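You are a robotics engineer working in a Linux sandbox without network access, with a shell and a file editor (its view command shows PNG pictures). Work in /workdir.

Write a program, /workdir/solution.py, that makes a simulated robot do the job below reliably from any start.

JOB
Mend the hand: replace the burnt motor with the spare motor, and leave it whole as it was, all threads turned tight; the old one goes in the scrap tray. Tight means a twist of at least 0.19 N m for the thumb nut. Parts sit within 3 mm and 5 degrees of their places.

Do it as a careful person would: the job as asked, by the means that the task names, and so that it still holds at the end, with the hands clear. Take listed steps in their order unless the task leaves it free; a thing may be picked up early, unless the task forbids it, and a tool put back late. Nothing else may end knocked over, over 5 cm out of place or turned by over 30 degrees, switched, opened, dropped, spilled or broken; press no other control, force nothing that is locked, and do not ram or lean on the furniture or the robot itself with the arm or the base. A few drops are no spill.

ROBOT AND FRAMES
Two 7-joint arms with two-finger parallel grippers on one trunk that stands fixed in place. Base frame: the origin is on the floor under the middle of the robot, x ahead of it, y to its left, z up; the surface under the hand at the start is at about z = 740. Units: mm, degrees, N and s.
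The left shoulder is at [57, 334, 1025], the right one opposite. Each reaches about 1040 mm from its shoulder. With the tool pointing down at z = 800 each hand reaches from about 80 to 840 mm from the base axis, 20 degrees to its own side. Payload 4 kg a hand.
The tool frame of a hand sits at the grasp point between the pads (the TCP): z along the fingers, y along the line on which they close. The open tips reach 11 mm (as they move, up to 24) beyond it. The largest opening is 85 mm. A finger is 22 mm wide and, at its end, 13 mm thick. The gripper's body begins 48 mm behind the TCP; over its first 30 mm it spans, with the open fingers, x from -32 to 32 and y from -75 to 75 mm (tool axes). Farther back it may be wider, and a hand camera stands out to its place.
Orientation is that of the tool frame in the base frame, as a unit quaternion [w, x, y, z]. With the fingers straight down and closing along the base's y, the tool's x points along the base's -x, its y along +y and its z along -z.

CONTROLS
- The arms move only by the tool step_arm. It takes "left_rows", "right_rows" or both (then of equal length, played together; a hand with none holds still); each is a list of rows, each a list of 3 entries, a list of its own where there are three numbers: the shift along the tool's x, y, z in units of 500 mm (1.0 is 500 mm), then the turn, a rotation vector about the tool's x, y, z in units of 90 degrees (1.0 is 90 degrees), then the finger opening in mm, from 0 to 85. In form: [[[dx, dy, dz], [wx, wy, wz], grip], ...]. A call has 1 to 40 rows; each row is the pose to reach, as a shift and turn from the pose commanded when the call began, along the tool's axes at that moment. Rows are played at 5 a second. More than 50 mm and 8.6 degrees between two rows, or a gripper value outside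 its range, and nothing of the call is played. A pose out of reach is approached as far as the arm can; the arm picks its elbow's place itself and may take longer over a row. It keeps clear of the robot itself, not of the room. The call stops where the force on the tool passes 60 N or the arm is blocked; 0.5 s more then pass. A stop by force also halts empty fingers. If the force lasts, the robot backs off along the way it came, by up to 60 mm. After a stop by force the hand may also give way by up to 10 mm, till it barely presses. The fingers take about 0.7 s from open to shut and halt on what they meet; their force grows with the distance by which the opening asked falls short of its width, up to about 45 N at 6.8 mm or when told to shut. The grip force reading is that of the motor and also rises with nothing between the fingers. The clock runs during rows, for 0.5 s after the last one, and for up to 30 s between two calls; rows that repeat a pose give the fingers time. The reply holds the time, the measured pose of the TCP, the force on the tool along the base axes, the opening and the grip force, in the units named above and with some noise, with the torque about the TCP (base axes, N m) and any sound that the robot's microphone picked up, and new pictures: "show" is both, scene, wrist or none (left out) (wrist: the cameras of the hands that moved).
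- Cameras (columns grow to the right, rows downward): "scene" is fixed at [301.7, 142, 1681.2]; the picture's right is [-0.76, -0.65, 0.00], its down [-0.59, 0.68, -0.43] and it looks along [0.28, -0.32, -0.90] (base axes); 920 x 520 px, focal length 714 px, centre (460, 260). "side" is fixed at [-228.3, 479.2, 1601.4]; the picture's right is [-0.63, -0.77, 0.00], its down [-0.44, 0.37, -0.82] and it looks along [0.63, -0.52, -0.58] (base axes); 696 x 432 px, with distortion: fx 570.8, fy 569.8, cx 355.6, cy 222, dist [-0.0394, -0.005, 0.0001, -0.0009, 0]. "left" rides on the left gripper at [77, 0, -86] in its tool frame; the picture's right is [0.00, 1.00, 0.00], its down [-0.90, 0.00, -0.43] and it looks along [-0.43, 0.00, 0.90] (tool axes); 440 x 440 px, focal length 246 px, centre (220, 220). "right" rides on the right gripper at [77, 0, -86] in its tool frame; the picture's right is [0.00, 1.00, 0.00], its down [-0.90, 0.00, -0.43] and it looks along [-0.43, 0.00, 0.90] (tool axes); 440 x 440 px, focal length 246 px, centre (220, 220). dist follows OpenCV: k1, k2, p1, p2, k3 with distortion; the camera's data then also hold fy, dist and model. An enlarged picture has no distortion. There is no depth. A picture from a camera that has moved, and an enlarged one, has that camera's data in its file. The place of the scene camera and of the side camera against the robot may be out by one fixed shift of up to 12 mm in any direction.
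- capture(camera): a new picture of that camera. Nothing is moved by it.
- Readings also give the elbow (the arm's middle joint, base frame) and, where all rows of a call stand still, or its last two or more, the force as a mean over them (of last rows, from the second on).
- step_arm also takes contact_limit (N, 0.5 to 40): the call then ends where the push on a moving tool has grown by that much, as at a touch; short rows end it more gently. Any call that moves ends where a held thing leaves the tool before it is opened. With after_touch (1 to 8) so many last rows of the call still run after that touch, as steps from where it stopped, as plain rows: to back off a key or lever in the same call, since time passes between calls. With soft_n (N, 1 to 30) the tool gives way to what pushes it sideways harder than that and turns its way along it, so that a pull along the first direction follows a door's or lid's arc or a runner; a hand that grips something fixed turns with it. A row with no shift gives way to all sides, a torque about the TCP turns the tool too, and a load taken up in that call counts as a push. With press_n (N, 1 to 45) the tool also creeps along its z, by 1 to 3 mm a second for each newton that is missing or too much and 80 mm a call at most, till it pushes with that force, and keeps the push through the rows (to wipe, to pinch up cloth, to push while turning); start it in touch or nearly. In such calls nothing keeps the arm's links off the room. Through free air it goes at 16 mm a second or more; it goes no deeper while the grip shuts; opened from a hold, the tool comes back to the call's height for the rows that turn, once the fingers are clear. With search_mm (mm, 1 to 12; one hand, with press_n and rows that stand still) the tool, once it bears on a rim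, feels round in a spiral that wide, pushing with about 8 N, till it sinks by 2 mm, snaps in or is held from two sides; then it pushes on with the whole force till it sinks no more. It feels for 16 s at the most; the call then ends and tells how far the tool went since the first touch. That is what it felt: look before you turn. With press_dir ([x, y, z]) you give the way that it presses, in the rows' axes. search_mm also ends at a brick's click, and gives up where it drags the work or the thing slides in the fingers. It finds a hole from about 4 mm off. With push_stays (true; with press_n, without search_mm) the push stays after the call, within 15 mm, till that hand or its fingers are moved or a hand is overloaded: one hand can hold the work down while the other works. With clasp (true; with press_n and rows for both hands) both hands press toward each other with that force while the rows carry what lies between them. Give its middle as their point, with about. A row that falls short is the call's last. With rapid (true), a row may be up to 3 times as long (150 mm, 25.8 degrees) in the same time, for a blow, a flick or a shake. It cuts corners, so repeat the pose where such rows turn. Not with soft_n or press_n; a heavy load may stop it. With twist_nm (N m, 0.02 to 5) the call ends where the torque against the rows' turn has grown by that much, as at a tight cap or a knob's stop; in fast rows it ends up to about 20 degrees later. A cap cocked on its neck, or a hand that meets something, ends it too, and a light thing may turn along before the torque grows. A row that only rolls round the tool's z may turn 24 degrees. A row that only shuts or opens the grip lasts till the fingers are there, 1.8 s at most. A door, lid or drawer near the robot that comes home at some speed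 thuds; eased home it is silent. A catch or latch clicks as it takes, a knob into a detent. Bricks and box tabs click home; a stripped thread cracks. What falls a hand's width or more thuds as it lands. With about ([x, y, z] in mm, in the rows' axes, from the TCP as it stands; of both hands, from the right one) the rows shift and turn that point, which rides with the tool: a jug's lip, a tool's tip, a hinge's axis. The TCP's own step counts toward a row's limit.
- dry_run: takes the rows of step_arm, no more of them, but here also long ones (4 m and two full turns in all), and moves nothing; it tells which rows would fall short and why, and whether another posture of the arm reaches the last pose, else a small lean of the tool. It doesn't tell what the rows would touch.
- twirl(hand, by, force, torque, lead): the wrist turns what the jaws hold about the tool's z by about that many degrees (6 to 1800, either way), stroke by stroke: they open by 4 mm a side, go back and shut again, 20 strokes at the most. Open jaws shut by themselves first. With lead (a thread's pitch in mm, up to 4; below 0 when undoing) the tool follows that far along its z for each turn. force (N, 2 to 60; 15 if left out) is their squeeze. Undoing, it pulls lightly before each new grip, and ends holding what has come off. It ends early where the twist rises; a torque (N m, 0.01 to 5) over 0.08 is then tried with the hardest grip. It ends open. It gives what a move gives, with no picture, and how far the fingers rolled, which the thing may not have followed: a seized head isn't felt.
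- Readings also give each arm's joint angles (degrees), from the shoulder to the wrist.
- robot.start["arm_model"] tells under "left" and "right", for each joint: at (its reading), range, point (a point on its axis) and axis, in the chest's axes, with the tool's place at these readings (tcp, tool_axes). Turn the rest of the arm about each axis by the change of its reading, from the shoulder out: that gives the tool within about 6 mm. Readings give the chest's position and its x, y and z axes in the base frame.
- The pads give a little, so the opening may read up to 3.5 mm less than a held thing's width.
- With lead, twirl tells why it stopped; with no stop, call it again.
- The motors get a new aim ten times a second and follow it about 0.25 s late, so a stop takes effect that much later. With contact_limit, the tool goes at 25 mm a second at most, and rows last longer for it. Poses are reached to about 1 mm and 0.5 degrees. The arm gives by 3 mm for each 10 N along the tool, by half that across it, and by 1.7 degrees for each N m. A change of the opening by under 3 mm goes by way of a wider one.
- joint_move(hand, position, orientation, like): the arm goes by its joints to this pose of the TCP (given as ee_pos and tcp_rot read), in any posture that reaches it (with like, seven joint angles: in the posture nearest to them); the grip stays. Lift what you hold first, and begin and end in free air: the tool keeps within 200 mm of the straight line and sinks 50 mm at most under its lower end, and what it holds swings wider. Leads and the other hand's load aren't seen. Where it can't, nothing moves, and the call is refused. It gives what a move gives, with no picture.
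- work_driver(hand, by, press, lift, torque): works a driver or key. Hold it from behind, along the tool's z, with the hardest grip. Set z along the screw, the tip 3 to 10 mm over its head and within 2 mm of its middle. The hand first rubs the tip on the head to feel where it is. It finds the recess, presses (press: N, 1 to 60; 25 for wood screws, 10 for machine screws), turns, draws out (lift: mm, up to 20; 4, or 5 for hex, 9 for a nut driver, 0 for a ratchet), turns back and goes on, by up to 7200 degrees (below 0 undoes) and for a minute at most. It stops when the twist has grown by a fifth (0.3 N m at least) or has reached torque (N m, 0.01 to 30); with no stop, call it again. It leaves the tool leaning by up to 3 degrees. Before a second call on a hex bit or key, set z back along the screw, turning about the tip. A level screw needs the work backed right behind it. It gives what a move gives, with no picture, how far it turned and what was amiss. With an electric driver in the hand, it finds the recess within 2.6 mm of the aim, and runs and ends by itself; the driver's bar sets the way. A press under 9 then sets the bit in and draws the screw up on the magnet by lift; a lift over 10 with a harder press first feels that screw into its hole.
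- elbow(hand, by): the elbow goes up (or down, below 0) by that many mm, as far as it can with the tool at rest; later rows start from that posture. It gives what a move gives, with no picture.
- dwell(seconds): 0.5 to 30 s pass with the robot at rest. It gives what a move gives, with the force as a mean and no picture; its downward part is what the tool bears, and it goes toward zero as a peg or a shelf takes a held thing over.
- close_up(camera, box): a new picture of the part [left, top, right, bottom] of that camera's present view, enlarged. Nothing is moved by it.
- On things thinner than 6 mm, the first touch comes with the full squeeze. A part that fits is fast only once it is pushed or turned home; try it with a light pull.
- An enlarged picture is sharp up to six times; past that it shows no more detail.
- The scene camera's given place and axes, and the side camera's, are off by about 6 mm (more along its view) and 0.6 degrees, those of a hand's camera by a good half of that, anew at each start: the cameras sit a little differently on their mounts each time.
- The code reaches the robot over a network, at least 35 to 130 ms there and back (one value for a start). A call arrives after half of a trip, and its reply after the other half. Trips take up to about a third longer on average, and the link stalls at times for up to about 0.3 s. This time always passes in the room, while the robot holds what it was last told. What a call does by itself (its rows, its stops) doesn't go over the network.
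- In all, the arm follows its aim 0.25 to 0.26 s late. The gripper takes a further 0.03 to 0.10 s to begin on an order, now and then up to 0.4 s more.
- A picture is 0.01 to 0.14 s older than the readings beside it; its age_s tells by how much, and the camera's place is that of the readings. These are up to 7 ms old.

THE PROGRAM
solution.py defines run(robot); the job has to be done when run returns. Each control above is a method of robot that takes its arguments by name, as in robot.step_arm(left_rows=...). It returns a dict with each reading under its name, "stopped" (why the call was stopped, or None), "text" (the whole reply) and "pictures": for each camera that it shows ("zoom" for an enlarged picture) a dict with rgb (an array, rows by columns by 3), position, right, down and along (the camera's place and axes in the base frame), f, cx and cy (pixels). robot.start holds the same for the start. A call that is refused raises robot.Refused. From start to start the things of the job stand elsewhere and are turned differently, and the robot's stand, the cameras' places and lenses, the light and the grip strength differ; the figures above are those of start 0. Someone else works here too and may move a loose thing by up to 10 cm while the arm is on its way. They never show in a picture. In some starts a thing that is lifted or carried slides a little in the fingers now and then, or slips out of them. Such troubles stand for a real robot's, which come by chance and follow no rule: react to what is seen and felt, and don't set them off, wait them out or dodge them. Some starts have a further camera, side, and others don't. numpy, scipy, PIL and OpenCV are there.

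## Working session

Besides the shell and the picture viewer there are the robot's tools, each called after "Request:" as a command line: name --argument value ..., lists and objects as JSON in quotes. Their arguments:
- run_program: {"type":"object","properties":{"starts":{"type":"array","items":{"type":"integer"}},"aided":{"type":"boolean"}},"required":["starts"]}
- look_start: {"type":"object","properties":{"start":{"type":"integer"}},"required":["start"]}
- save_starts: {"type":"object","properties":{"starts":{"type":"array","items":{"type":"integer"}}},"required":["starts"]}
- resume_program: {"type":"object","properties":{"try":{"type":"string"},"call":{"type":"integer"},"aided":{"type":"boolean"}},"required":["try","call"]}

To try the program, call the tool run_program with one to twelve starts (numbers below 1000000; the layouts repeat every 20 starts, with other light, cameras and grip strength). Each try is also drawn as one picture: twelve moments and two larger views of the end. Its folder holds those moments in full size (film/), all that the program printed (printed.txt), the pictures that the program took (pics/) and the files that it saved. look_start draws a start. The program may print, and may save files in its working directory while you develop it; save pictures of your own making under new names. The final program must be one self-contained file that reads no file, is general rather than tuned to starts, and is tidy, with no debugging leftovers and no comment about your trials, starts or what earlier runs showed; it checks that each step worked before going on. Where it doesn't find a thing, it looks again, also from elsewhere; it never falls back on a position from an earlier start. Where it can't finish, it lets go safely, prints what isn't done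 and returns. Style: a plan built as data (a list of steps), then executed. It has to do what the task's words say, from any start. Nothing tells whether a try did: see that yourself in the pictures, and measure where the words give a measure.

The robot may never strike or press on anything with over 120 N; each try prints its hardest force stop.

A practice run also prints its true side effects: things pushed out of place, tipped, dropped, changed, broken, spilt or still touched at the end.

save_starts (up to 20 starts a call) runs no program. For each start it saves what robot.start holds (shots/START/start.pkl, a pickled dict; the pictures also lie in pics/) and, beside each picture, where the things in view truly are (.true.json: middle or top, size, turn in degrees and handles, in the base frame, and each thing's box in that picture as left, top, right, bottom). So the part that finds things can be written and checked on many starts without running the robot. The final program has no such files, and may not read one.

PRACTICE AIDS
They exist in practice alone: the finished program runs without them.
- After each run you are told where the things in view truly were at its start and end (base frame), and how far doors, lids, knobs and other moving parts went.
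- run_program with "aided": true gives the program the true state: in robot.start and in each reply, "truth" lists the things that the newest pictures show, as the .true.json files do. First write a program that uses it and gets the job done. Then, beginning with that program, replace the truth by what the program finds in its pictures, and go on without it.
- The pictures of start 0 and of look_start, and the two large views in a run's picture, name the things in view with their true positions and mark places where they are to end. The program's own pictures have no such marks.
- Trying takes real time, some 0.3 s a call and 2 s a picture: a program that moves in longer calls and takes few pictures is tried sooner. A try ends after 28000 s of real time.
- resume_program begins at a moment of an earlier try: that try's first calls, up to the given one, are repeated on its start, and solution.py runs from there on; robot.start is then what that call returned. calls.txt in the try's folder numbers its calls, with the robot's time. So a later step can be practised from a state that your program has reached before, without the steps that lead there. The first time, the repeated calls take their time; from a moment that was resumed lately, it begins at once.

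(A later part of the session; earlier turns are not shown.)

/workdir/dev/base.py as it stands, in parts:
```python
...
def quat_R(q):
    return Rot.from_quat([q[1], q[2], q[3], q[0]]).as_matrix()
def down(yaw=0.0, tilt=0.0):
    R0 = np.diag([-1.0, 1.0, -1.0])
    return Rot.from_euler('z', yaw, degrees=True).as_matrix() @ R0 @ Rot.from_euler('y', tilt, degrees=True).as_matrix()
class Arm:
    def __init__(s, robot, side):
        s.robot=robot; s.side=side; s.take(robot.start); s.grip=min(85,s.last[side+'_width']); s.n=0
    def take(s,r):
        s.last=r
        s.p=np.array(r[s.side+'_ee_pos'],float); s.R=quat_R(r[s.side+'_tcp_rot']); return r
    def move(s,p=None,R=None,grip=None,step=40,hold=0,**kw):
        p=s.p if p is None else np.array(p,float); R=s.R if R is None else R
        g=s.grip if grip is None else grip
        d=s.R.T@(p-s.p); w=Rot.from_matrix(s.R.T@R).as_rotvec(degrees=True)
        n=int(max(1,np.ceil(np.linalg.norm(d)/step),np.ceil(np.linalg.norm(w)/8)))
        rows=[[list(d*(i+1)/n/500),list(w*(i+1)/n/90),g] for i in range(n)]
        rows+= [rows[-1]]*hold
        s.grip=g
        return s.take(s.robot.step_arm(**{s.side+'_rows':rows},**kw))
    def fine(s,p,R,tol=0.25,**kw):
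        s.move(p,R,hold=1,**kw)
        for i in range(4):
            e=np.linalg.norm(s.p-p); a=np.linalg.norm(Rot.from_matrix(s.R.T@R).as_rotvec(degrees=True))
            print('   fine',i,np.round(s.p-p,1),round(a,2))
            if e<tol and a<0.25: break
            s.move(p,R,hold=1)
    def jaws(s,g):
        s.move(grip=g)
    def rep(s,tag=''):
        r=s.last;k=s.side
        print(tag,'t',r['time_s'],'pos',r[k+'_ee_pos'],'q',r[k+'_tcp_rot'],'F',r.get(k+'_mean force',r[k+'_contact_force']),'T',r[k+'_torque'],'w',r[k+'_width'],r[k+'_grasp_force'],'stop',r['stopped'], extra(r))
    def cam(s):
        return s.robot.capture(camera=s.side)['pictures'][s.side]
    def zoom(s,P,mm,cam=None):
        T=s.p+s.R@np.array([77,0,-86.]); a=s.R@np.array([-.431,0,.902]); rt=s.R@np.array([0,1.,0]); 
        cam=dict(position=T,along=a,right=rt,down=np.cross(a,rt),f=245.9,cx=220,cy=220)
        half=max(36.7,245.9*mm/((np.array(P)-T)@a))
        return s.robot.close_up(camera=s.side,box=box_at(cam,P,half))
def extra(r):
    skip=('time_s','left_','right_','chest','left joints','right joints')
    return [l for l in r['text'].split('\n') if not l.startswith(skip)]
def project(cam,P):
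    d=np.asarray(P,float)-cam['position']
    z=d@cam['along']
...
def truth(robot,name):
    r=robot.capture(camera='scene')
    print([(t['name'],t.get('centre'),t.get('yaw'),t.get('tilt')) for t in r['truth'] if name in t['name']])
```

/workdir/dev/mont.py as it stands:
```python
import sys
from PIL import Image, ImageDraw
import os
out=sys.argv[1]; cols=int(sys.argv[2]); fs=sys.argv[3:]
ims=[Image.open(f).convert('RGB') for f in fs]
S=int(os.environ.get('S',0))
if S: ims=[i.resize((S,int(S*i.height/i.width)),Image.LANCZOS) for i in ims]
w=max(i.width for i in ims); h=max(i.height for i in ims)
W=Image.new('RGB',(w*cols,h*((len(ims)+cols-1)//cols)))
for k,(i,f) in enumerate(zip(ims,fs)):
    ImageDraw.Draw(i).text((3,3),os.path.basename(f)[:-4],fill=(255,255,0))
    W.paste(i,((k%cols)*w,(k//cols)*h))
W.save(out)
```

View /tmp/a.png

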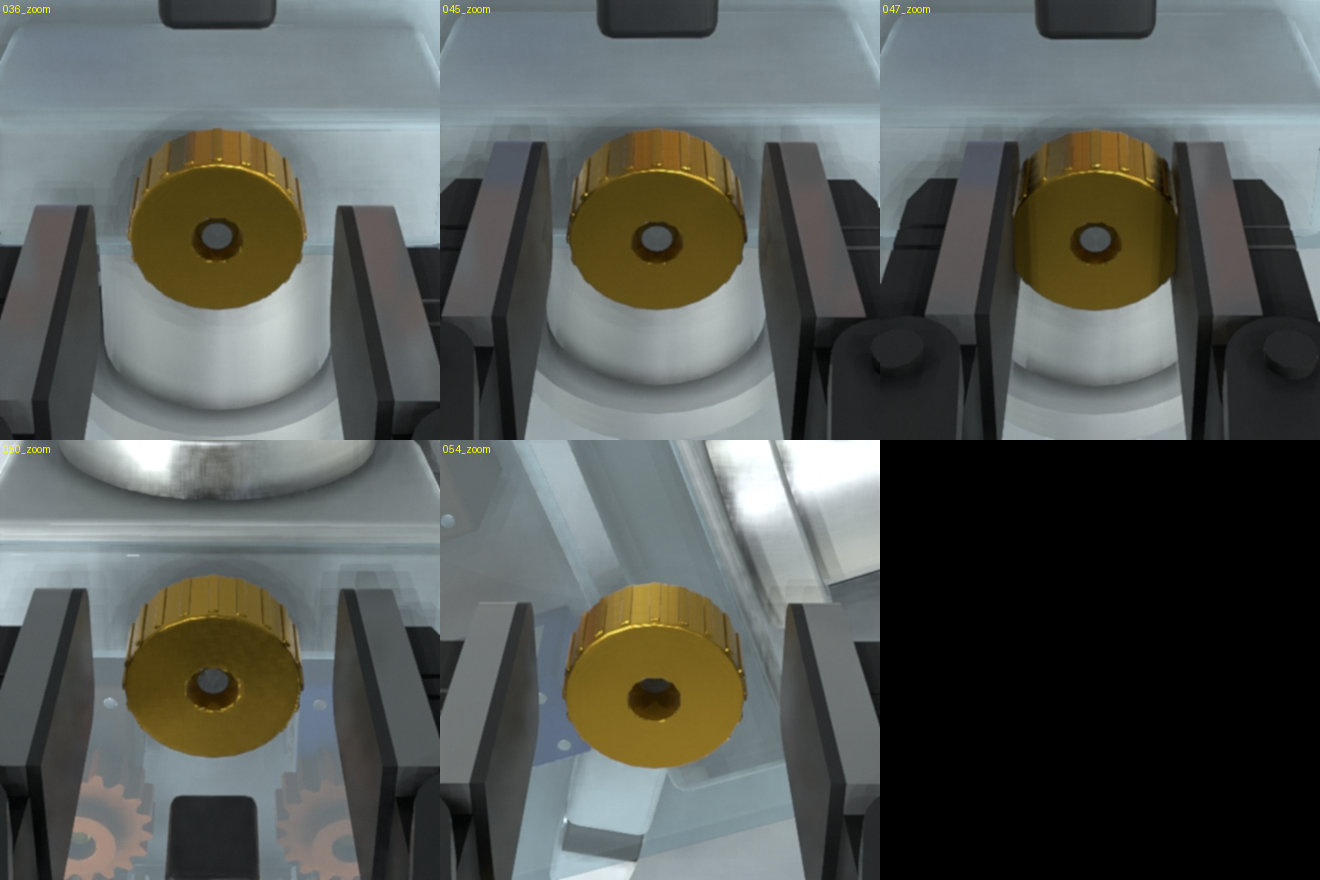

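```bash
cd /workdir; python3 - <<'E'
s=open('dev/base.py').read()
a=s.index('class Arm:'); b=s.index('    def rep(')
new='''class Arm:
    def __init__(s, robot, side):
        s.robot=robot; s.side=side; s.take(robot.start); s.grip=min(85,s.last[side+'_width']); s.sync()
    def take(s,r):
        s.last=r
        s.p=np.array(r[s.side+'_ee_pos'],float); s.R=quat_R(r[s.side+'_tcp_rot']); s.w=r[s.side+'_width']; s.q=r[s.side+'_joint angles']
        s.F=np.array(r.get(s.side+'_mean force',r[s.side+'_contact_force'])); s.T=np.array(r[s.side+'_torque']); return r
    def sync(s):
        s.cp=s.p.copy(); s.cR=s.R.copy()
    def move(s,p=None,R=None,grip=None,step=40,hold=0,**kw):
        p=s.cp if p is None else np.array(p,float); R=s.cR if R is None else R
        g=s.grip if grip is None else grip
        d=s.cR.T@(p-s.cp); w=Rot.from_matrix(s.cR.T@R).as_rotvec(degrees=True)
        n=int(max(1,np.ceil(np.linalg.norm(d)/step),np.ceil(np.linalg.norm(w)/8)))
        rows=[[list(d*(i+1)/n/500),list(w*(i+1)/n/90),g] for i in range(n)]
        rows+= [rows[-1]]*hold
        s.grip=g
        r=s.take(s.robot.step_arm(**{s.side+'_rows':rows},**kw))
        if r['stopped'] and np.linalg.norm(d)>0:
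            u=(p-s.cp); t=np.clip((s.p-s.cp)@u/(u@u),0,1)
            s.cp=s.cp+t*u; s.cR=s.cR@Rot.from_rotvec(w*t,degrees=True).as_matrix()
        elif 'press_n' in kw: s.sync()
        else: s.cp=p; s.cR=R
        return r
    def roll(s,deg,dz=0,grip=None,step=23,hold=0,**kw):
        g=s.grip if grip is None else grip
        n=int(np.ceil(abs(deg)/step))
        rows=[[[0,0,dz*(i+1)/n/500],[0,0,deg*(i+1)/n/90],g] for i in range(n)]
        rows+= [rows[-1]]*hold
        q0=s.q[6]
        r=s.take(s.robot.step_arm(**{s.side+'_rows':rows},**kw))
        t=1 if not r['stopped'] else np.clip((s.q[6]-q0)/deg,0,1)
        s.cp=s.cp+s.cR[:,2]*dz*t; s.cR=s.cR@Rot.from_euler('z',deg*t,degrees=True).as_matrix(); s.grip=g
        return r
    def jaws(s,g):
        s.move(grip=g)
    def err(s):
        return np.round(s.p-s.cp,1).tolist(), np.round(Rot.from_matrix(s.R@s.cR.T).as_rotvec(degrees=True),1).tolist()
'''
s=s[:a]+new+s[b:]
s=s.replace("print(tag,'t',r['time_s'],'pos',r[k+'_ee_pos'],'q',r[k+'_tcp_rot'],","print(tag,'t',r['time_s'],'pos',r[k+'_ee_pos'],'e',*s.err(),'q7',s.q[6],").replace("'stop',r['stopped'], extra(r))","[e[:110] for e in extra(r)])")
open('dev/base.py','w').write(s)
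E
cat dev/base.py > solution.py; cat >> solution.py <<'E'
import time
def run(robot):
    t0=time.time()
    L=Arm(robot,'left')
    L.move([590,106,900],down(0),grip=28); L.rep('a')
    for dz in (0,0,-0.3,-0.3,-1,-1,-3,-3,-10,10,-10):
        L.move(L.cp+[0,0,dz],hold=1); print(dz,L.err())
    for dz in (-1,-1,-1,3):
        L.move(L.cp+[0,0,dz],contact_limit=5); print('cl',dz,L.err())
    L.move([590,106,858],step=4,contact_limit=5); L.rep('down')
    L.roll(165-L.q[6]); L.rep('pre')
    print('real',time.time()-t0)
    for i in range(14):
        L.jaws(0 if i==0 else 19); L.rep('shut')
        L.roll(-330,-330/360); L.rep('undo %d'%i)
        z=L.cp.copy()
        L.move(z+[0,0,2],hold=2); L.rep('pull')
        if L.F[2]>-2: break
        L.move(z)
        L.jaws(28)
        L.roll(330); 
        print('real',time.time()-t0)
    L.zoom(L.p+[0,0,-18],30)
    truth(robot,'nut')
    L.move(L.cp+[0,0,20],step=4,contact_limit=5); L.rep('lift')
    L.zoom(L.p+[0,0,-18],30)
    truth(robot,'nut')
    print('real',time.time()-t0)
E
```

```text
(no output)
```

Request:
run_program --starts '[0]' --aided true

```text
start 0: the program ran to its end; ended at 29 s after 26 calls; force stops 0; side effects: hr nut1 is still touched; picture: runs/004_start0/film.png
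truly, at the start (base frame, mm): finger motor middle [614.0, 64.0, 798.0], turned -90.0 degrees; spare motor middle [526.0, -18.0, 764.0], turned -18.0 degrees; drive gear middle [566.0, 55.0, 818.0], turned -90.0 degrees; drive gear middle [614.0, 55.0, 818.0], turned -90.0 degrees; gear guard middle [590.0, 57.0, 838.0], turned -90.0 degrees; thumb nut middle [590.0, 106.0, 838.0], turned -90.0 degrees; thumb nut middle [590.0, 8.0, 838.0], turned -90.0 degrees; burnt motor middle [566.0, 64.0, 798.0], turned -90.0 degrees; scrap tray top [550.0, -250.0, 744.0], turned -90.0 degrees; scrap tray middle [550.0, -250.0, 753.0], turned -90.0 degrees
truly, at the end (base frame, mm): finger motor middle [614.0, 64.0, 798.0], turned -90.0 degrees; spare motor middle [526.0, -18.0, 764.0], turned -18.0 degrees; drive gear middle [566.0, 55.0, 818.0], turned -90.0 degrees; drive gear middle [614.0, 55.0, 818.0], turned -90.0 degrees; gear guard middle [590.0, 57.0, 838.0], turned -90.0 degrees; thumb nut middle [590.0, 106.0, 839.0], turned -120.0 degrees; thumb nut middle [590.0, 8.0, 838.0], turned -90.0 degrees; burnt motor middle [566.0, 64.0, 798.0], turned -90.0 degrees; scrap tray top [550.0, -250.0, 744.0], turned -90.0 degrees; scrap tray middle [550.0, -250.0, 753.0], turned -90.0 degrees; leaflet middle [882.0, -34.0, 873.0], turned -77.0 degrees
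a t 2.4 pos [590.4, 106.9, 899.4] e [0.4, 0.9, -0.6] [0.1, 0.0, 0.0] q7 127.4 F [0.1, -0.1, 0.2] T [-0.02, -0.03, 0.04] w 28.1 0.0 []
0 ([0.4, 0.6, -0.5], [0.1, -0.1, 0.0])
0 ([0.4, 0.6, -0.5], [0.1, -0.1, 0.0])
-0.3 ([0.4, 0.6, -0.2], [0.1, -0.1, 0.0])
-0.3 ([0.4, 0.6, 0.1], [0.1, -0.1, 0.0])
-1 ([0.4, 0.6, 1.1], [0.1, -0.1, 0.0])
-1 ([0.3, 0.4, -0.0], [0.1, -0.1, 0.0])
-3 ([0.6, 0.2, 0.6], [0.1, -0.1, 0.0])
-3 ([-0.1, 0.3, -0.4], [0.1, -0.1, 0.0])
-10 ([-0.1, -0.2, -0.7], [0.0, 0.0, 0.0])
10 ([0.1, -1.1, 0.6], [0.1, -0.1, 0.0])
-10 ([0.2, -0.5, -0.2], [0.1, 0.0, 0.0])
cl -1 ([0.3, -0.4, -0.1], [0.1, -0.1, 0.0])
cl -1 ([0.4, -0.4, -0.2], [0.1, -0.1, 0.0])
cl -1 ([0.2, -0.3, -0.3], [0.1, -0.1, 0.0])
cl 3 ([0.2, -0.7, -0.3], [0.0, -0.1, 0.0])
down t 18.9 pos [590.2, 106.2, 856.9] e [0.2, 0.2, -1.1] [0.1, 0.0, 0.0] q7 125.3 F [-0.3, 0.5, 0.0] T [0.0, 0.0, 0.02] w 28.1 0.0 []
pre t 20.1 pos [590.0, 106.1, 857.4] e [0.0, 0.1, -0.6] [-0.1, -0.3, -0.0] q7 155.9 F [-1.0, -0.3, -1.1] T [-0.01, -0.03, -0.01] w 28.1 0.0 []
real 19.40474534034729
shut t 21.1 pos [590.1, 105.7, 858.8] e [0.1, -0.3, 0.8] [0.3, 0.0, -0.0] q7 156.2 F [0.18, 0.18, 0.58] T [0.07, -0.02, -0.01] w 23.2 44.3 []
undo 0 t 26.5 pos [590.2, 105.7, 859.5] e [0.2, -0.3, 0.6] [-0.3, -0.1, 0.1] q7 -98.0 F [2.2, -0.9, 2.9] T [-0.08, -0.14, 0.03] w 23.2 44.8 []
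pull t 27.8 pos [590.2, 105.7, 859.5] e [0.2, -0.3, -1.4] [-0.3, -0.2, -0.0] q7 -98.0 F [2.39, -1.71, 0.36] T [-0.1, -0.12, 0.02] w 23.2 44.5 []
[('thumb nut', [590.0, 106.0, 839.0], -120.0, 0), ('thumb nut', [590.0, 8.0, 838.0], -90.0, 0)]
lift t 29.1 pos [590.2, 105.6, 859.5] e [0.2, -0.4, -1.4] [-0.1, -0.2, -0.0] q7 -98.1 F [-0.3, -1.0, 1.3] T [-0.02, -0.02, 0.0] w 23.2 45.0 ['stopped in row 2 (left hand): the force on the tool changed by as much as was asked; the commanded pose now li']
[('thumb nut', [590.0, 106.0, 839.0], -120.0, 0), ('thumb nut', [590.0, 8.0, 838.0], -90.0, 0)]
real 37.4650239944458
```

```bash
cd /workdir; cat runs/004_start0/printed.txt | cut -c1-200
```

```text
a t 2.4 pos [590.4, 106.9, 899.4] e [0.4, 0.9, -0.6] [0.1, 0.0, 0.0] q7 127.4 F [0.1, -0.1, 0.2] T [-0.02, -0.03, 0.04] w 28.1 0.0 []
0 ([0.4, 0.6, -0.5], [0.1, -0.1, 0.0])
0 ([0.4, 0.6, -0.5], [0.1, -0.1, 0.0])
-0.3 ([0.4, 0.6, -0.2], [0.1, -0.1, 0.0])
-0.3 ([0.4, 0.6, 0.1], [0.1, -0.1, 0.0])
-1 ([0.4, 0.6, 1.1], [0.1, -0.1, 0.0])
-1 ([0.3, 0.4, -0.0], [0.1, -0.1, 0.0])
-3 ([0.6, 0.2, 0.6], [0.1, -0.1, 0.0])
-3 ([-0.1, 0.3, -0.4], [0.1, -0.1, 0.0])
-10 ([-0.1, -0.2, -0.7], [0.0, 0.0, 0.0])
10 ([0.1, -1.1, 0.6], [0.1, -0.1, 0.0])
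-10 ([0.2, -0.5, -0.2], [0.1, 0.0, 0.0])
cl -1 ([0.3, -0.4, -0.1], [0.1, -0.1, 0.0])
cl -1 ([0.4, -0.4, -0.2], [0.1, -0.1, 0.0])
cl -1 ([0.2, -0.3, -0.3], [0.1, -0.1, 0.0])
cl 3 ([0.2, -0.7, -0.3], [0.0, -0.1, 0.0])
down t 18.9 pos [590.2, 106.2, 856.9] e [0.2, 0.2, -1.1] [0.1, 0.0, 0.0] q7 125.3 F [-0.3, 0.5, 0.0] T [0.0, 0.0, 0.02] w 28.1 0.0 []
pre t 20.1 pos [590.0, 106.1, 857.4] e [0.0, 0.1, -0.6] [-0.1, -0.3, -0.0] q7 155.9 F [-1.0, -0.3, -1.1] T [-0.01, -0.03, -0.01] w 28.1 0.0 []
real 19.40474534034729
shut t 21.1 pos [590.1, 105.7, 858.8] e [0.1, -0.3, 0.8] [0.3, 0.0, -0.0] q7 156.2 F [0.18, 0.18, 0.58] T [0.07, -0.02, -0.01] w 23.2 44.3 []
undo 0 t 26.5 pos [590.2, 105.7, 859.5] e [0.2, -0.3, 0.6] [-0.3, -0.1, 0.1] q7 -98.0 F [2.2, -0.9, 2.9] T [-0.08, -0.14, 0.03] w 23.2 44.8 []
pull t 27.8 pos [590.2, 105.7, 859.5] e [0.2, -0.3, -1.4] [-0.3, -0.2, -0.0] q7 -98.0 F [2.39, -1.71, 0.36] T [-0.1, -0.12, 0.02] w 23.2 44.5 []
[('thumb nut', [590.0, 106.0, 839.0], -120.0, 0), ('thumb nut', [590.0, 8.0, 838.0], -90.0, 0)]
lift t 29.1 pos [590.2, 105.6, 859.5] e [0.2, -0.4, -1.4] [-0.1, -0.2, -0.0] q7 -98.1 F [-0.3, -1.0, 1.3] T [-0.02, -0.02, 0.0] w 23.2 45.0 ['stopped in row 2 (left hand): the force on the tool change
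[('thumb nut', [590.0, 106.0, 839.0], -120.0, 0), ('thumb nut', [590.0, 8.0, 838.0], -90.0, 0)]
real 37.4650239944458
```

```bash
cd /workdir; python3 - <<'E'
s=open('dev/base.py').read()
old=s[s.index("        q0=s.q[6]"):s.index("        s.cp=s.cp+s.cR[:,2]*dz*t")]
new='''        r=s.take(s.robot.step_arm(**{s.side+'_rows':rows},**kw))
        t=1
        if r['stopped']:
            import re
            k=int(re.search(r'row (\\d+)',r['stopped']).group(1)); guess=deg*min(k,n)/n
            a=Rot.from_matrix(s.cR.T@s.R).as_euler('zyx',degrees=True)[0]
            t=(guess+(a-guess+180)%360-180)/deg
        s.rolled=deg*t
'''
s=s.replace(old,new)
open('dev/base.py','w').write(s)
E
cat dev/base.py > solution.py; cat >> solution.py <<'E'
import time
def run(robot):
    t0=time.time()
    L=Arm(robot,'left')
    L.move([590,106,900],down(0),grip=28); L.rep('a')
    L.move([590,106,858],step=4,contact_limit=5); L.rep('down')
    L.roll(30); L.rep('pre')
    for i in range(15):
        L.jaws(0 if i==0 else 19); 
        L.roll(-360,-1); L.rep('undo %d'%i)
        z=L.cp.copy()
        L.move(z+[0,0,5],step=1,contact_limit=4); L.rep('pull')
        if not L.last['stopped']: break
        L.move(z,grip=28)
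        L.roll(360); 
    L.zoom(L.p+[0,0,-18],30)
    truth(robot,'nut')
    L.move(L.cp+[0,0,20],step=4,contact_limit=5); L.rep('lift')
    L.zoom(L.p+[0,0,-18],30)
    L.zoom([590,106,838],30)
    truth(robot,'nut')
    print('real',time.time()-t0)
E
```

```text
(no output)
```

Request:
run_program --starts '[0]' --aided true

```text
start 0: the program ran to its end; ended at 111 s after 42 calls; force stops 0; side effects: hr nut1 is still touched; picture: runs/005_start0/film.png
truly, at the start (base frame, mm): finger motor middle [614.0, 64.0, 798.0], turned -90.0 degrees; spare motor middle [526.0, -18.0, 764.0], turned -18.0 degrees; drive gear middle [566.0, 55.0, 818.0], turned -90.0 degrees; drive gear middle [614.0, 55.0, 818.0], turned -90.0 degrees; gear guard middle [590.0, 57.0, 838.0], turned -90.0 degrees; thumb nut middle [590.0, 106.0, 838.0], turned -90.0 degrees; thumb nut middle [590.0, 8.0, 838.0], turned -90.0 degrees; burnt motor middle [566.0, 64.0, 798.0], turned -90.0 degrees; scrap tray top [550.0, -250.0, 744.0], turned -90.0 degrees; scrap tray middle [550.0, -250.0, 753.0], turned -90.0 degrees
truly, at the end (base frame, mm): finger motor middle [614.0, 64.0, 798.0], turned -90.0 degrees; spare motor middle [526.0, -18.0, 764.0], turned -18.0 degrees; drive gear middle [566.0, 55.0, 818.0], turned -90.0 degrees; drive gear middle [614.0, 55.0, 818.0], turned -90.0 degrees; gear guard middle [590.0, 57.0, 838.0], turned -90.0 degrees; thumb nut middle [590.0, 106.0, 869.0], turned -103.0 degrees; thumb nut middle [590.0, 8.0, 838.0], turned -90.0 degrees; burnt motor middle [566.0, 64.0, 798.0], turned -90.0 degrees; scrap tray top [550.0, -250.0, 744.0], turned -90.0 degrees; scrap tray middle [550.0, -250.0, 753.0], turned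 -90.0 degrees; leaflet middle [882.0, -34.0, 873.0], turned -77.0 degrees
 []
pull t 29.8 pos [589.6, 106.3, 858.2] e [-0.4, 0.3, -1.8] [-0.1, 0.1, -0.1] q7 -134.6 F [-0.2, 0.6, 0.9] T [0.08, 0.02, -0.04] w 22.4 18.5 ['stopped in row 3 (left hand): the force on the tool changed by as much as was asked; the commanded pose now li']
undo 2 t 43.8 pos [590.1, 106.0, 859.4] e [0.1, 0.0, -1.6] [-0.0, -0.1, -0.1] q7 -139.6 F [1.1, 0.7, -1.0] T [-0.06, -0.03, -0.05] w 22.5 16.9 []
pull t 45.1 pos [590.1, 106.0, 859.4] e [0.1, 0.0, -1.6] [-0.0, -0.1, -0.0] q7 -139.7 F [-0.4, 0.4, 1.0] T [-0.03, 0.03, 0.03] w 22.5 17.1 ['stopped in row 4 (left hand): the force on the tool changed by as much as was asked; the commanded pose now li']
undo 3 t 59.1 pos [589.7, 106.0, 860.3] e [-0.3, 0.0, -1.7] [-0.1, -0.1, -0.0] q7 -135.7 F [-1.0, 0.7, 0.4] T [-0.01, -0.03, 0.01] w 22.3 17.3 []
pull t 60.4 pos [589.7, 106.0, 860.3] e [-0.3, 0.0, -1.7] [-0.1, -0.1, -0.2] q7 -135.7 F [-0.4, 1.3, 0.0] T [-0.01, -0.04, 0.0] w 22.3 17.6 ['stopped in row 4 (left hand): the force on the tool changed by as much as was asked; the commanded pose now li']
undo 4 t 74.3 pos [589.9, 106.2, 861.5] e [-0.1, 0.2, -1.5] [-0.1, -0.1, 0.3] q7 -139.5 F [0.6, 0.6, -3.2] T [-0.02, -0.05, 0.01] w 22.3 17.0 []
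pull t 75.8 pos [589.9, 106.2, 861.5] e [-0.1, 0.2, -1.5] [-0.3, -0.1, 0.2] q7 -139.5 F [-0.4, 0.1, 0.4] T [0.0, 0.02, 0.05] w 22.3 17.1 ['stopped in row 5 (left hand): the force on the tool changed by as much as was asked; the commanded pose now li']
undo 5 t 90.8 pos [589.9, 105.8, 861.8] e [-0.1, -0.2, -2.2] [0.1, 0.1, 0.2] q7 -136.0 F [0.1, 2.5, 0.0] T [-0.06, 0.01, 0.02] w 22.3 13.7 []
pull t 92.2 pos [589.9, 105.9, 861.8] e [-0.1, -0.1, -2.2] [0.0, 0.0, 0.1] q7 -135.9 F [-0.8, 0.6, 0.3] T [0.03, -0.02, 0.02] w 22.3 13.9 ['stopped in row 4 (left hand): the force on the tool changed by as much as was asked; the commanded pose now li']
undo 6 t 107.3 pos [590.1, 106.2, 860.7] e [0.1, 0.2, -4.3] [-0.1, -0.2, -0.1] q7 -139.0 F [-0.1, 0.2, -0.3] T [0.01, 0.02, 0.0] w 22.3 12.8 []
pull t 108.9 pos [590.3, 106.1, 865.9] e [0.3, 0.1, -4.1] [-0.1, -0.2, -0.1] q7 -139.2 F [1.1, 0.9, -0.4] T [0.0, -0.01, -0.01] w 22.3 13.4 []
[('thumb nut', [590.0, 106.0, 849.0], -103.0, 0), ('thumb nut', [590.0, 8.0, 838.0], -90.0, 0)]
lift t 110.8 pos [589.7, 106.6, 886.6] e [-0.3, 0.6, -3.4] [-0.1, -0.2, -0.1] q7 -140.2 F [-0.3, -0.5, -0.2] T [0.02, 0.01, -0.01] w 22.3 13.7 []
[('thumb nut', [590.0, 106.0, 870.0], -103.0, 0), ('thumb nut', [590.0, 8.0, 838.0], -90.0, 0)]
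real 132.73025035858154
```

```bash
cd /workdir; cat runs/005_start0/printed.txt | cut -c1-170 | head -12;cd runs/005_start0/pics;  python3 /workdir/dev/mont.py /tmp/a.png 3 0*_zoom.png
```

```text
a t 2.4 pos [590.4, 106.9, 899.4] e [0.4, 0.9, -0.6] [0.1, 0.0, 0.0] q7 127.4 F [0.1, -0.1, 0.2] T [-0.02, -0.03, 0.04] w 28.1 0.0 []
down t 5.2 pos [589.8, 105.8, 857.3] e [-0.2, -0.2, -0.7] [0.1, 0.0, 0.0] q7 125.1 F [0.6, 0.2, -0.2] T [0.03, -0.01, 0.01] w 28.1 0.1 []
pre t 6.3 pos [590.2, 107.1, 857.6] e [0.2, 1.1, -0.4] [-0.3, -0.1, -0.0] q7 148.1 F [0.5, 1.1, 0.2] T [0.02, -0.01, -0.02] w 28.1 0.1 []
undo 0 t 13.2 pos [590.0, 106.1, 858.4] e [0.0, 0.1, -0.6] [-0.1, 0.1, 0.5] q7 -134.9 F [-2.2, 3.9, -0.6] T [0.01, 0.0, 0.01] w 23.1 44.7 []
pull t 14.5 pos [590.0, 106.1, 858.4] e [0.0, 0.1, -0.6] [-0.1, 0.1, 0.5] q7 -135.0 F [-1.2, 0.1, -0.1] T [-0.03, 0.06, 0.02] w 23.1 44.6 ['stopped in row 3 (left hand): 
undo 1 t 28.5 pos [589.6, 106.2, 858.2] e [-0.4, 0.2, -1.8] [-0.1, 0.1, 0.1] q7 -134.7 F [0.2, 0.5, 0.0] T [0.04, 0.05, 0.05] w 22.4 18.5 []
pull t 29.8 pos [589.6, 106.3, 858.2] e [-0.4, 0.3, -1.8] [-0.1, 0.1, -0.1] q7 -134.6 F [-0.2, 0.6, 0.9] T [0.08, 0.02, -0.04] w 22.4 18.5 ['stopped in row 3 (left hand):
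undo 2 t 43.8 pos [590.1, 106.0, 859.4] e [0.1, 0.0, -1.6] [-0.0, -0.1, -0.1] q7 -139.6 F [1.1, 0.7, -1.0] T [-0.06, -0.03, -0.05] w 22.5 16.9 []
pull t 45.1 pos [590.1, 106.0, 859.4] e [0.1, 0.0, -1.6] [-0.0, -0.1, -0.0] q7 -139.7 F [-0.4, 0.4, 1.0] T [-0.03, 0.03, 0.03] w 22.5 17.1 ['stopped in row 4 (left hand):
undo 3 t 59.1 pos [589.7, 106.0, 860.3] e [-0.3, 0.0, -1.7] [-0.1, -0.1, -0.0] q7 -135.7 F [-1.0, 0.7, 0.4] T [-0.01, -0.03, 0.01] w 22.3 17.3 []
pull t 60.4 pos [589.7, 106.0, 860.3] e [-0.3, 0.0, -1.7] [-0.1, -0.1, -0.2] q7 -135.7 F [-0.4, 1.3, 0.0] T [-0.01, -0.04, 0.0] w 22.3 17.6 ['stopped in row 4 (left hand)
undo 4 t 74.3 pos [589.9, 106.2, 861.5] e [-0.1, 0.2, -1.5] [-0.1, -0.1, 0.3] q7 -139.5 F [0.6, 0.6, -3.2] T [-0.02, -0.05, 0.01] w 22.3 17.0 []
```

View /tmp/a.png

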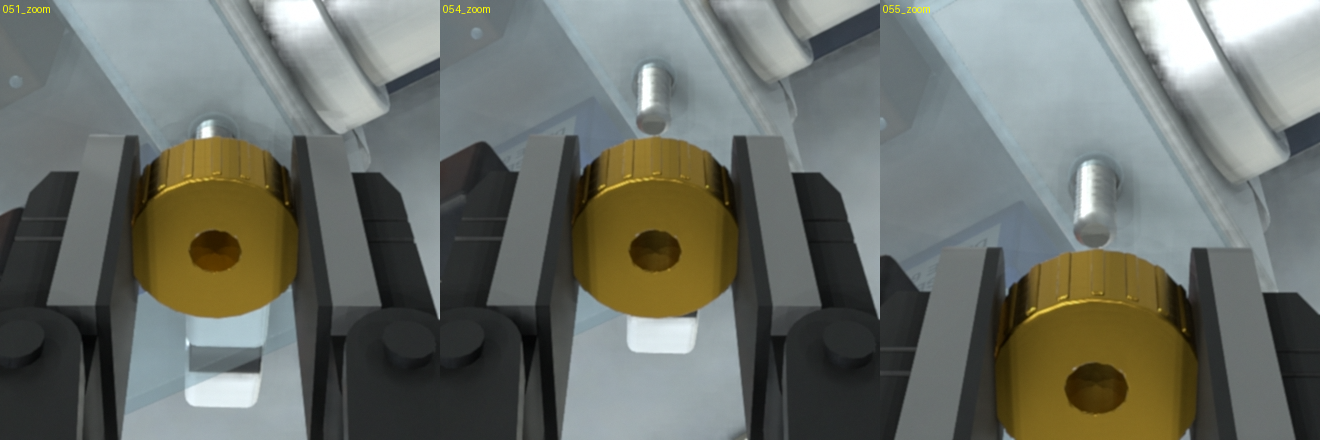

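```bash
cd /workdir; python3 - <<'E'
s=open('dev/base.py').read()
s=s.replace("t=np.clip((s.p-s.cp)@u/(u@u),0,1)","t=(s.p-s.cp)@u/(u@u)")
s=s.replace("[e[:110] for e in extra(r)]","[e[:60] for e in extra(r)]")
s+='''
def go(L,p,yaw,z=900,grip=None):
    if L.cp[2]<z: L.move([L.cp[0],L.cp[1],z])
    L.move([p[0],p[1],max(z,p[2])],down(yaw),grip=grip)
    if p[2]<z: L.move(p)
def undo(L,x,y):
    go(L,[x,y,880],-30,grip=28)
    L.move([x,y,858],step=4,contact_limit=5); L.rep('down')
    for i in range(10):
        L.jaws(0 if i==0 else 18); 
        L.roll(-360,-1)
        z=L.cp.copy()
        if i>=4:
            L.move(z+[0,0,5],step=1,contact_limit=4); L.rep('pull %d'%i)
            if not L.last['stopped']: break
        L.move([x,y,858+i+1],grip=28)
        L.roll(360); 
    L.move(L.cp+[0,0,20],step=4,contact_limit=5); L.rep('lift')
def put(L,p,yaw,opening,tag):
    go(L,[p[0],p[1],p[2]+8],yaw)
    L.move([p[0],p[1],p[2]-6],step=2,contact_limit=3); L.rep('put '+tag)
    L.zoom(L.p+[0,0,-18],30)
    L.jaws(opening)
    L.move(L.cp+[0,0,40])
'''
open('dev/base.py','w').write(s)
E
cat dev/base.py > solution.py; cat >> solution.py <<'E'
def run(robot):
    L=Arm(robot,'left'); R=Arm(robot,'right')
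    R.move([330,-480,1100]); R.rep('right')
    undo(L,590,106)
    put(L,[470,200,767],0,34,'nutA'); L.zoom([470,200,747],30)
    undo(L,590,8)
    put(L,[470,140,767],0,34,'nutB'); L.zoom([470,140,747],30)
    go(L,[590,57,900],90,grip=30); L.zoom([590,57,830],75)
    L.move([590,57,858],step=4,contact_limit=5); L.jaws(0); L.rep('guard held')
    L.zoom([590,57,840],40); L.cam()
    L.move([590,57,885],step=3,contact_limit=8); L.rep('guard up')
    L.zoom([590,57,865],80); L.cam()
    put(L,[600,300,771],90,30,'guard'); L.zoom([600,300,745],80)
    go(L,[566,55,880],90,grip=32); L.zoom([566,55,815],30);L.zoom([566,55,815],70)
    L.move([566,55,837.5],step=4,contact_limit=5); L.rep('gear'); L.jaws(0); L.rep('gear held')
    L.zoom([566,55,818],20)
    L.move([566,55,860],step=3,contact_limit=8); L.rep('gear up')
    L.zoom([566,55,840],20)
    put(L,[470,260,765.5],90,34,'gear'); L.zoom([470,260,747],20)
    go(L,[566,64,880],90,grip=28); L.zoom([566,64,810],30)
    L.move([566,64,822],step=4,contact_limit=5); L.rep('motor'); L.jaws(0); L.rep('motor held')
    L.zoom([566,64,810],30)
    L.move([566,64,880],step=3,contact_limit=8); L.rep('motor up')
    L.zoom([566,64,865],30)
    L.move([566,64,910])
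    L.move([540,-240,910],down(-50,-15)); L.rep('over tray'); L.cam(); robot.capture(camera='scene'); robot.capture(camera='side')
    L.move([540,-240,810]); L.move([540,-240,780],step=2,contact_limit=3); L.rep('in tray')
    L.jaws(40); L.move([540,-240,910])
    truth(robot,'')
    go(L,[566,64,880],90,grip=28); L.zoom([566,64,790],30); L.zoom([566,64,790],70)
    go(L,[566,64,880],0,grip=28,z=880); L.zoom([566,64,790],30)
    go(L,[640,64,880],0,grip=28,z=880); L.zoom([566,64,790],30); L.zoom([590,57,800],80)
    go(L,[526,-18,880],72-90,grip=28); L.zoom([526,-18,778],30)
    robot.close_up(camera='scene',box=[290,320,400,430])
E
```

```text
(no output)
```

Request:
run_program --starts '[0]' --aided true

```text
start 0: the program crashed; ended at 238 s after 85 calls; force stops 1, the hardest at 80 N; side effects: hr guard is still touched; hr nut2 is still touched; picture: runs/006_start0/film.png
truly, at the start (base frame, mm): finger motor middle [614.0, 64.0, 798.0], turned -90.0 degrees; spare motor middle [526.0, -18.0, 764.0], turned -18.0 degrees; drive gear middle [566.0, 55.0, 818.0], turned -90.0 degrees; drive gear middle [614.0, 55.0, 818.0], turned -90.0 degrees; gear guard middle [590.0, 57.0, 838.0], turned -90.0 degrees; thumb nut middle [590.0, 106.0, 838.0], turned -90.0 degrees; thumb nut middle [590.0, 8.0, 838.0], turned -90.0 degrees; burnt motor middle [566.0, 64.0, 798.0], turned -90.0 degrees; scrap tray top [550.0, -250.0, 744.0], turned -90.0 degrees; scrap tray middle [550.0, -250.0, 753.0], turned -90.0 degrees
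truly, at the end (base frame, mm): finger motor middle [614.0, 64.0, 798.0], turned -90.0 degrees; spare motor middle [526.0, -18.0, 764.0], turned -18.0 degrees; drive gear middle [566.0, 55.0, 818.0], turned -90.0 degrees; drive gear middle [614.0, 55.0, 818.0], turned -90.0 degrees; gear guard middle [590.0, 57.0, 838.0], turned -90.0 degrees; thumb nut middle [471.0, 200.0, 747.0], turned -73.0 degrees; thumb nut middle [557.0, 21.0, 838.0], turned -67.0 degrees; burnt motor middle [566.0, 64.0, 798.0], turned -90.0 degrees; scrap tray top [550.0, -250.0, 744.0], turned -90.0 degrees; scrap tray middle [550.0, -250.0, 753.0], turned -90.0 degrees; leaflet middle [882.0, -34.0, 873.0], turned -77.0 degrees
0.6] [-0.2, -0.2, -0.3] q7 -136.5 F [-0.5, -0.2, -0.8] T [0.01, 0.01, 0.02] w 22.5 22.0 []
lift t 104.0 pos [589.4, 106.1, 890.9] e [-0.6, 0.1, 0.9] [-0.2, -0.2, -0.3] q7 -137.4 F [-0.6, -0.4, 0.2] T [0.0, 0.02, 0.0] w 22.5 21.7 []
put nutA t 110.4 pos [471.2, 199.5, 767.6] e [1.2, -0.5, 0.0] [-0.1, -0.1, -0.2] q7 -137.2 F [0.7, 0.5, 0.1] T [-0.02, -0.01, -0.01] w 22.5 21.8 ['stopped in row 6 (left hand): the force on the tool changed ']
down t 119.0 pos [590.0, 7.7, 857.1] e [0.0, -0.3, -0.9] [0.0, 0.0, -0.0] q7 -150.7 F [-0.4, 1.0, 1.0] T [-0.03, 0.02, 0.01] w 27.6 0.0 []
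pull 4 t 182.8 pos [590.0, 7.9, 862.0] e [0.0, -0.1, 0.0] [-0.3, -0.2, 30.3] q7 -175.0 F [0.1, 0.4, 0.2] T [-0.02, 0.0, 0.03] w 22.5 22.0 ['stopped in row 4 (left hand): the force on the tool changed ']
pull 5 t 198.9 pos [590.2, 7.8, 863.7] e [0.2, -0.2, 0.0] [0.1, -0.1, 30.5] q7 -175.4 F [0.0, 0.0, -1.6] T [-0.03, -0.02, 0.02] w 22.3 21.9 ['stopped in row 4 (left hand): the force on the tool changed ']
pull 6 t 214.9 pos [589.6, 7.7, 866.7] e [-0.4, -0.3, 0.0] [-0.1, 0.0, 30.1] q7 -175.1 F [0.7, -0.7, 0.6] T [0.01, -0.05, -0.02] w 22.4 21.8 ['stopped in row 3 (left hand): the force on the tool changed ']
pull 7 t 232.4 pos [590.0, 8.1, 870.6] e [0.0, 0.1, -0.4] [0.1, 0.1, 30.1] q7 -175.4 F [-0.5, 0.3, -0.4] T [0.0, 0.01, 0.01] w 22.4 24.8 []
lift t 234.8 pos [588.1, 8.8, 885.6] e [-1.9, 0.8, -5.4] [-0.3, -0.3, 30.1] q7 -175.1 F [-0.7, 0.4, -0.1] T [0.0, -0.02, 0.01] w 22.4 25.5 ['left hand out of reach, approached as far as the arm can: ro']
Traceback (most recent call last):
  File "solution.py", line 106, in run
    put(L,[470,140,767],0,34,'nutB'); L.zoom([470,140,747],30)
    ~~~^^^^^^^^^^^^^^^^^^^^^^^^^^^^^
  File "solution.py", line 96, in put
    L.move([p[0],p[1],p[2]-6],step=2,contact_limit=3); L.rep('put '+tag)
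    ~~~~~~^^^^^^^^^^^^^^^^^^^^^^^^^^^^^^^^^^^^^^^^^^^
  File "solution.py", line 26, in move
    r=s.take(s.robot.step_arm(**{s.side+'_rows':rows},**kw))
             ~~~~~~~~~~~~~~~~^^^^^^^^^^^^^^^^^^^^^^^^^^^^^^
Refused: the rows must be a list of 1 to 40 entries
```

```bash
cd /workdir; cat runs/006_start0/printed.txt | cut -c1-170 | head -22;cd runs/006_start0/pics; ls *.png | tr '\n' ' '; tail -1 ../calls.txt
```

```text
right t 2.2 pos [330.2, -479.8, 1100.0] e [0.2, 0.2, 0.0] [0.1, -0.1, 0.0] q7 163.0 F [-0.1, 0.6, -0.1] T [0.0, 0.0, -0.01] w 85.1 0.0 []
down t 7.1 pos [590.1, 106.0, 857.9] e [0.1, 0.0, -0.1] [0.2, 0.2, 0.1] q7 152.5 F [-0.6, -0.3, 0.3] T [-0.02, -0.03, -0.02] w 28.4 0.1 []
pull 4 t 71.4 pos [589.7, 106.1, 862.8] e [-0.3, 0.1, 0.0] [-0.1, -0.1, -0.3] q7 -134.4 F [-0.3, 0.3, -1.9] T [0.04, -0.05, 0.01] w 22.2 21.8 ['stopped in row 3 (left han
pull 5 t 86.9 pos [589.4, 106.1, 864.2] e [-0.6, 0.1, 0.0] [-0.1, -0.1, -0.1] q7 -139.7 F [-1.4, -0.5, -0.2] T [-0.01, -0.02, 0.02] w 22.4 21.6 ['stopped in row 4 (left h
pull 6 t 102.3 pos [589.6, 105.8, 870.6] e [-0.4, -0.2, 0.6] [-0.2, -0.2, -0.3] q7 -136.5 F [-0.5, -0.2, -0.8] T [0.01, 0.01, 0.02] w 22.5 22.0 []
lift t 104.0 pos [589.4, 106.1, 890.9] e [-0.6, 0.1, 0.9] [-0.2, -0.2, -0.3] q7 -137.4 F [-0.6, -0.4, 0.2] T [0.0, 0.02, 0.0] w 22.5 21.7 []
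put nutA t 110.4 pos [471.2, 199.5, 767.6] e [1.2, -0.5, 0.0] [-0.1, -0.1, -0.2] q7 -137.2 F [0.7, 0.5, 0.1] T [-0.02, -0.01, -0.01] w 22.5 21.8 ['stopped in row 6 (left 
down t 119.0 pos [590.0, 7.7, 857.1] e [0.0, -0.3, -0.9] [0.0, 0.0, -0.0] q7 -150.7 F [-0.4, 1.0, 1.0] T [-0.03, 0.02, 0.01] w 27.6 0.0 []
pull 4 t 182.8 pos [590.0, 7.9, 862.0] e [0.0, -0.1, 0.0] [-0.3, -0.2, 30.3] q7 -175.0 F [0.1, 0.4, 0.2] T [-0.02, 0.0, 0.03] w 22.5 22.0 ['stopped in row 4 (left hand): 
pull 5 t 198.9 pos [590.2, 7.8, 863.7] e [0.2, -0.2, 0.0] [0.1, -0.1, 30.5] q7 -175.4 F [0.0, 0.0, -1.6] T [-0.03, -0.02, 0.02] w 22.3 21.9 ['stopped in row 4 (left hand)
pull 6 t 214.9 pos [589.6, 7.7, 866.7] e [-0.4, -0.3, 0.0] [-0.1, 0.0, 30.1] q7 -175.1 F [0.7, -0.7, 0.6] T [0.01, -0.05, -0.02] w 22.4 21.8 ['stopped in row 3 (left hand
pull 7 t 232.4 pos [590.0, 8.1, 870.6] e [0.0, 0.1, -0.4] [0.1, 0.1, 30.1] q7 -175.4 F [-0.5, 0.3, -0.4] T [0.0, 0.01, 0.01] w 22.4 24.8 []
lift t 234.8 pos [588.1, 8.8, 885.6] e [-1.9, 0.8, -5.4] [-0.3, -0.3, 30.1] q7 -175.1 F [-0.7, 0.4, -0.1] T [0.0, -0.02, 0.01] w 22.4 25.5 ['left hand out of reach, appro
Traceback (most recent call last):
  File "solution.py", line 106, in run
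    put(L,[470,140,767],0,34,'nutB'); L.zoom([470,140,747],30)
    ~~~^^^^^^^^^^^^^^^^^^^^^^^^^^^^^
  File "solution.py", line 96, in put
000_left.png 000_right.png 000_scene.png 000_side.png 054_zoom.png 058_zoom.png 84 238.0 s step_arm
```

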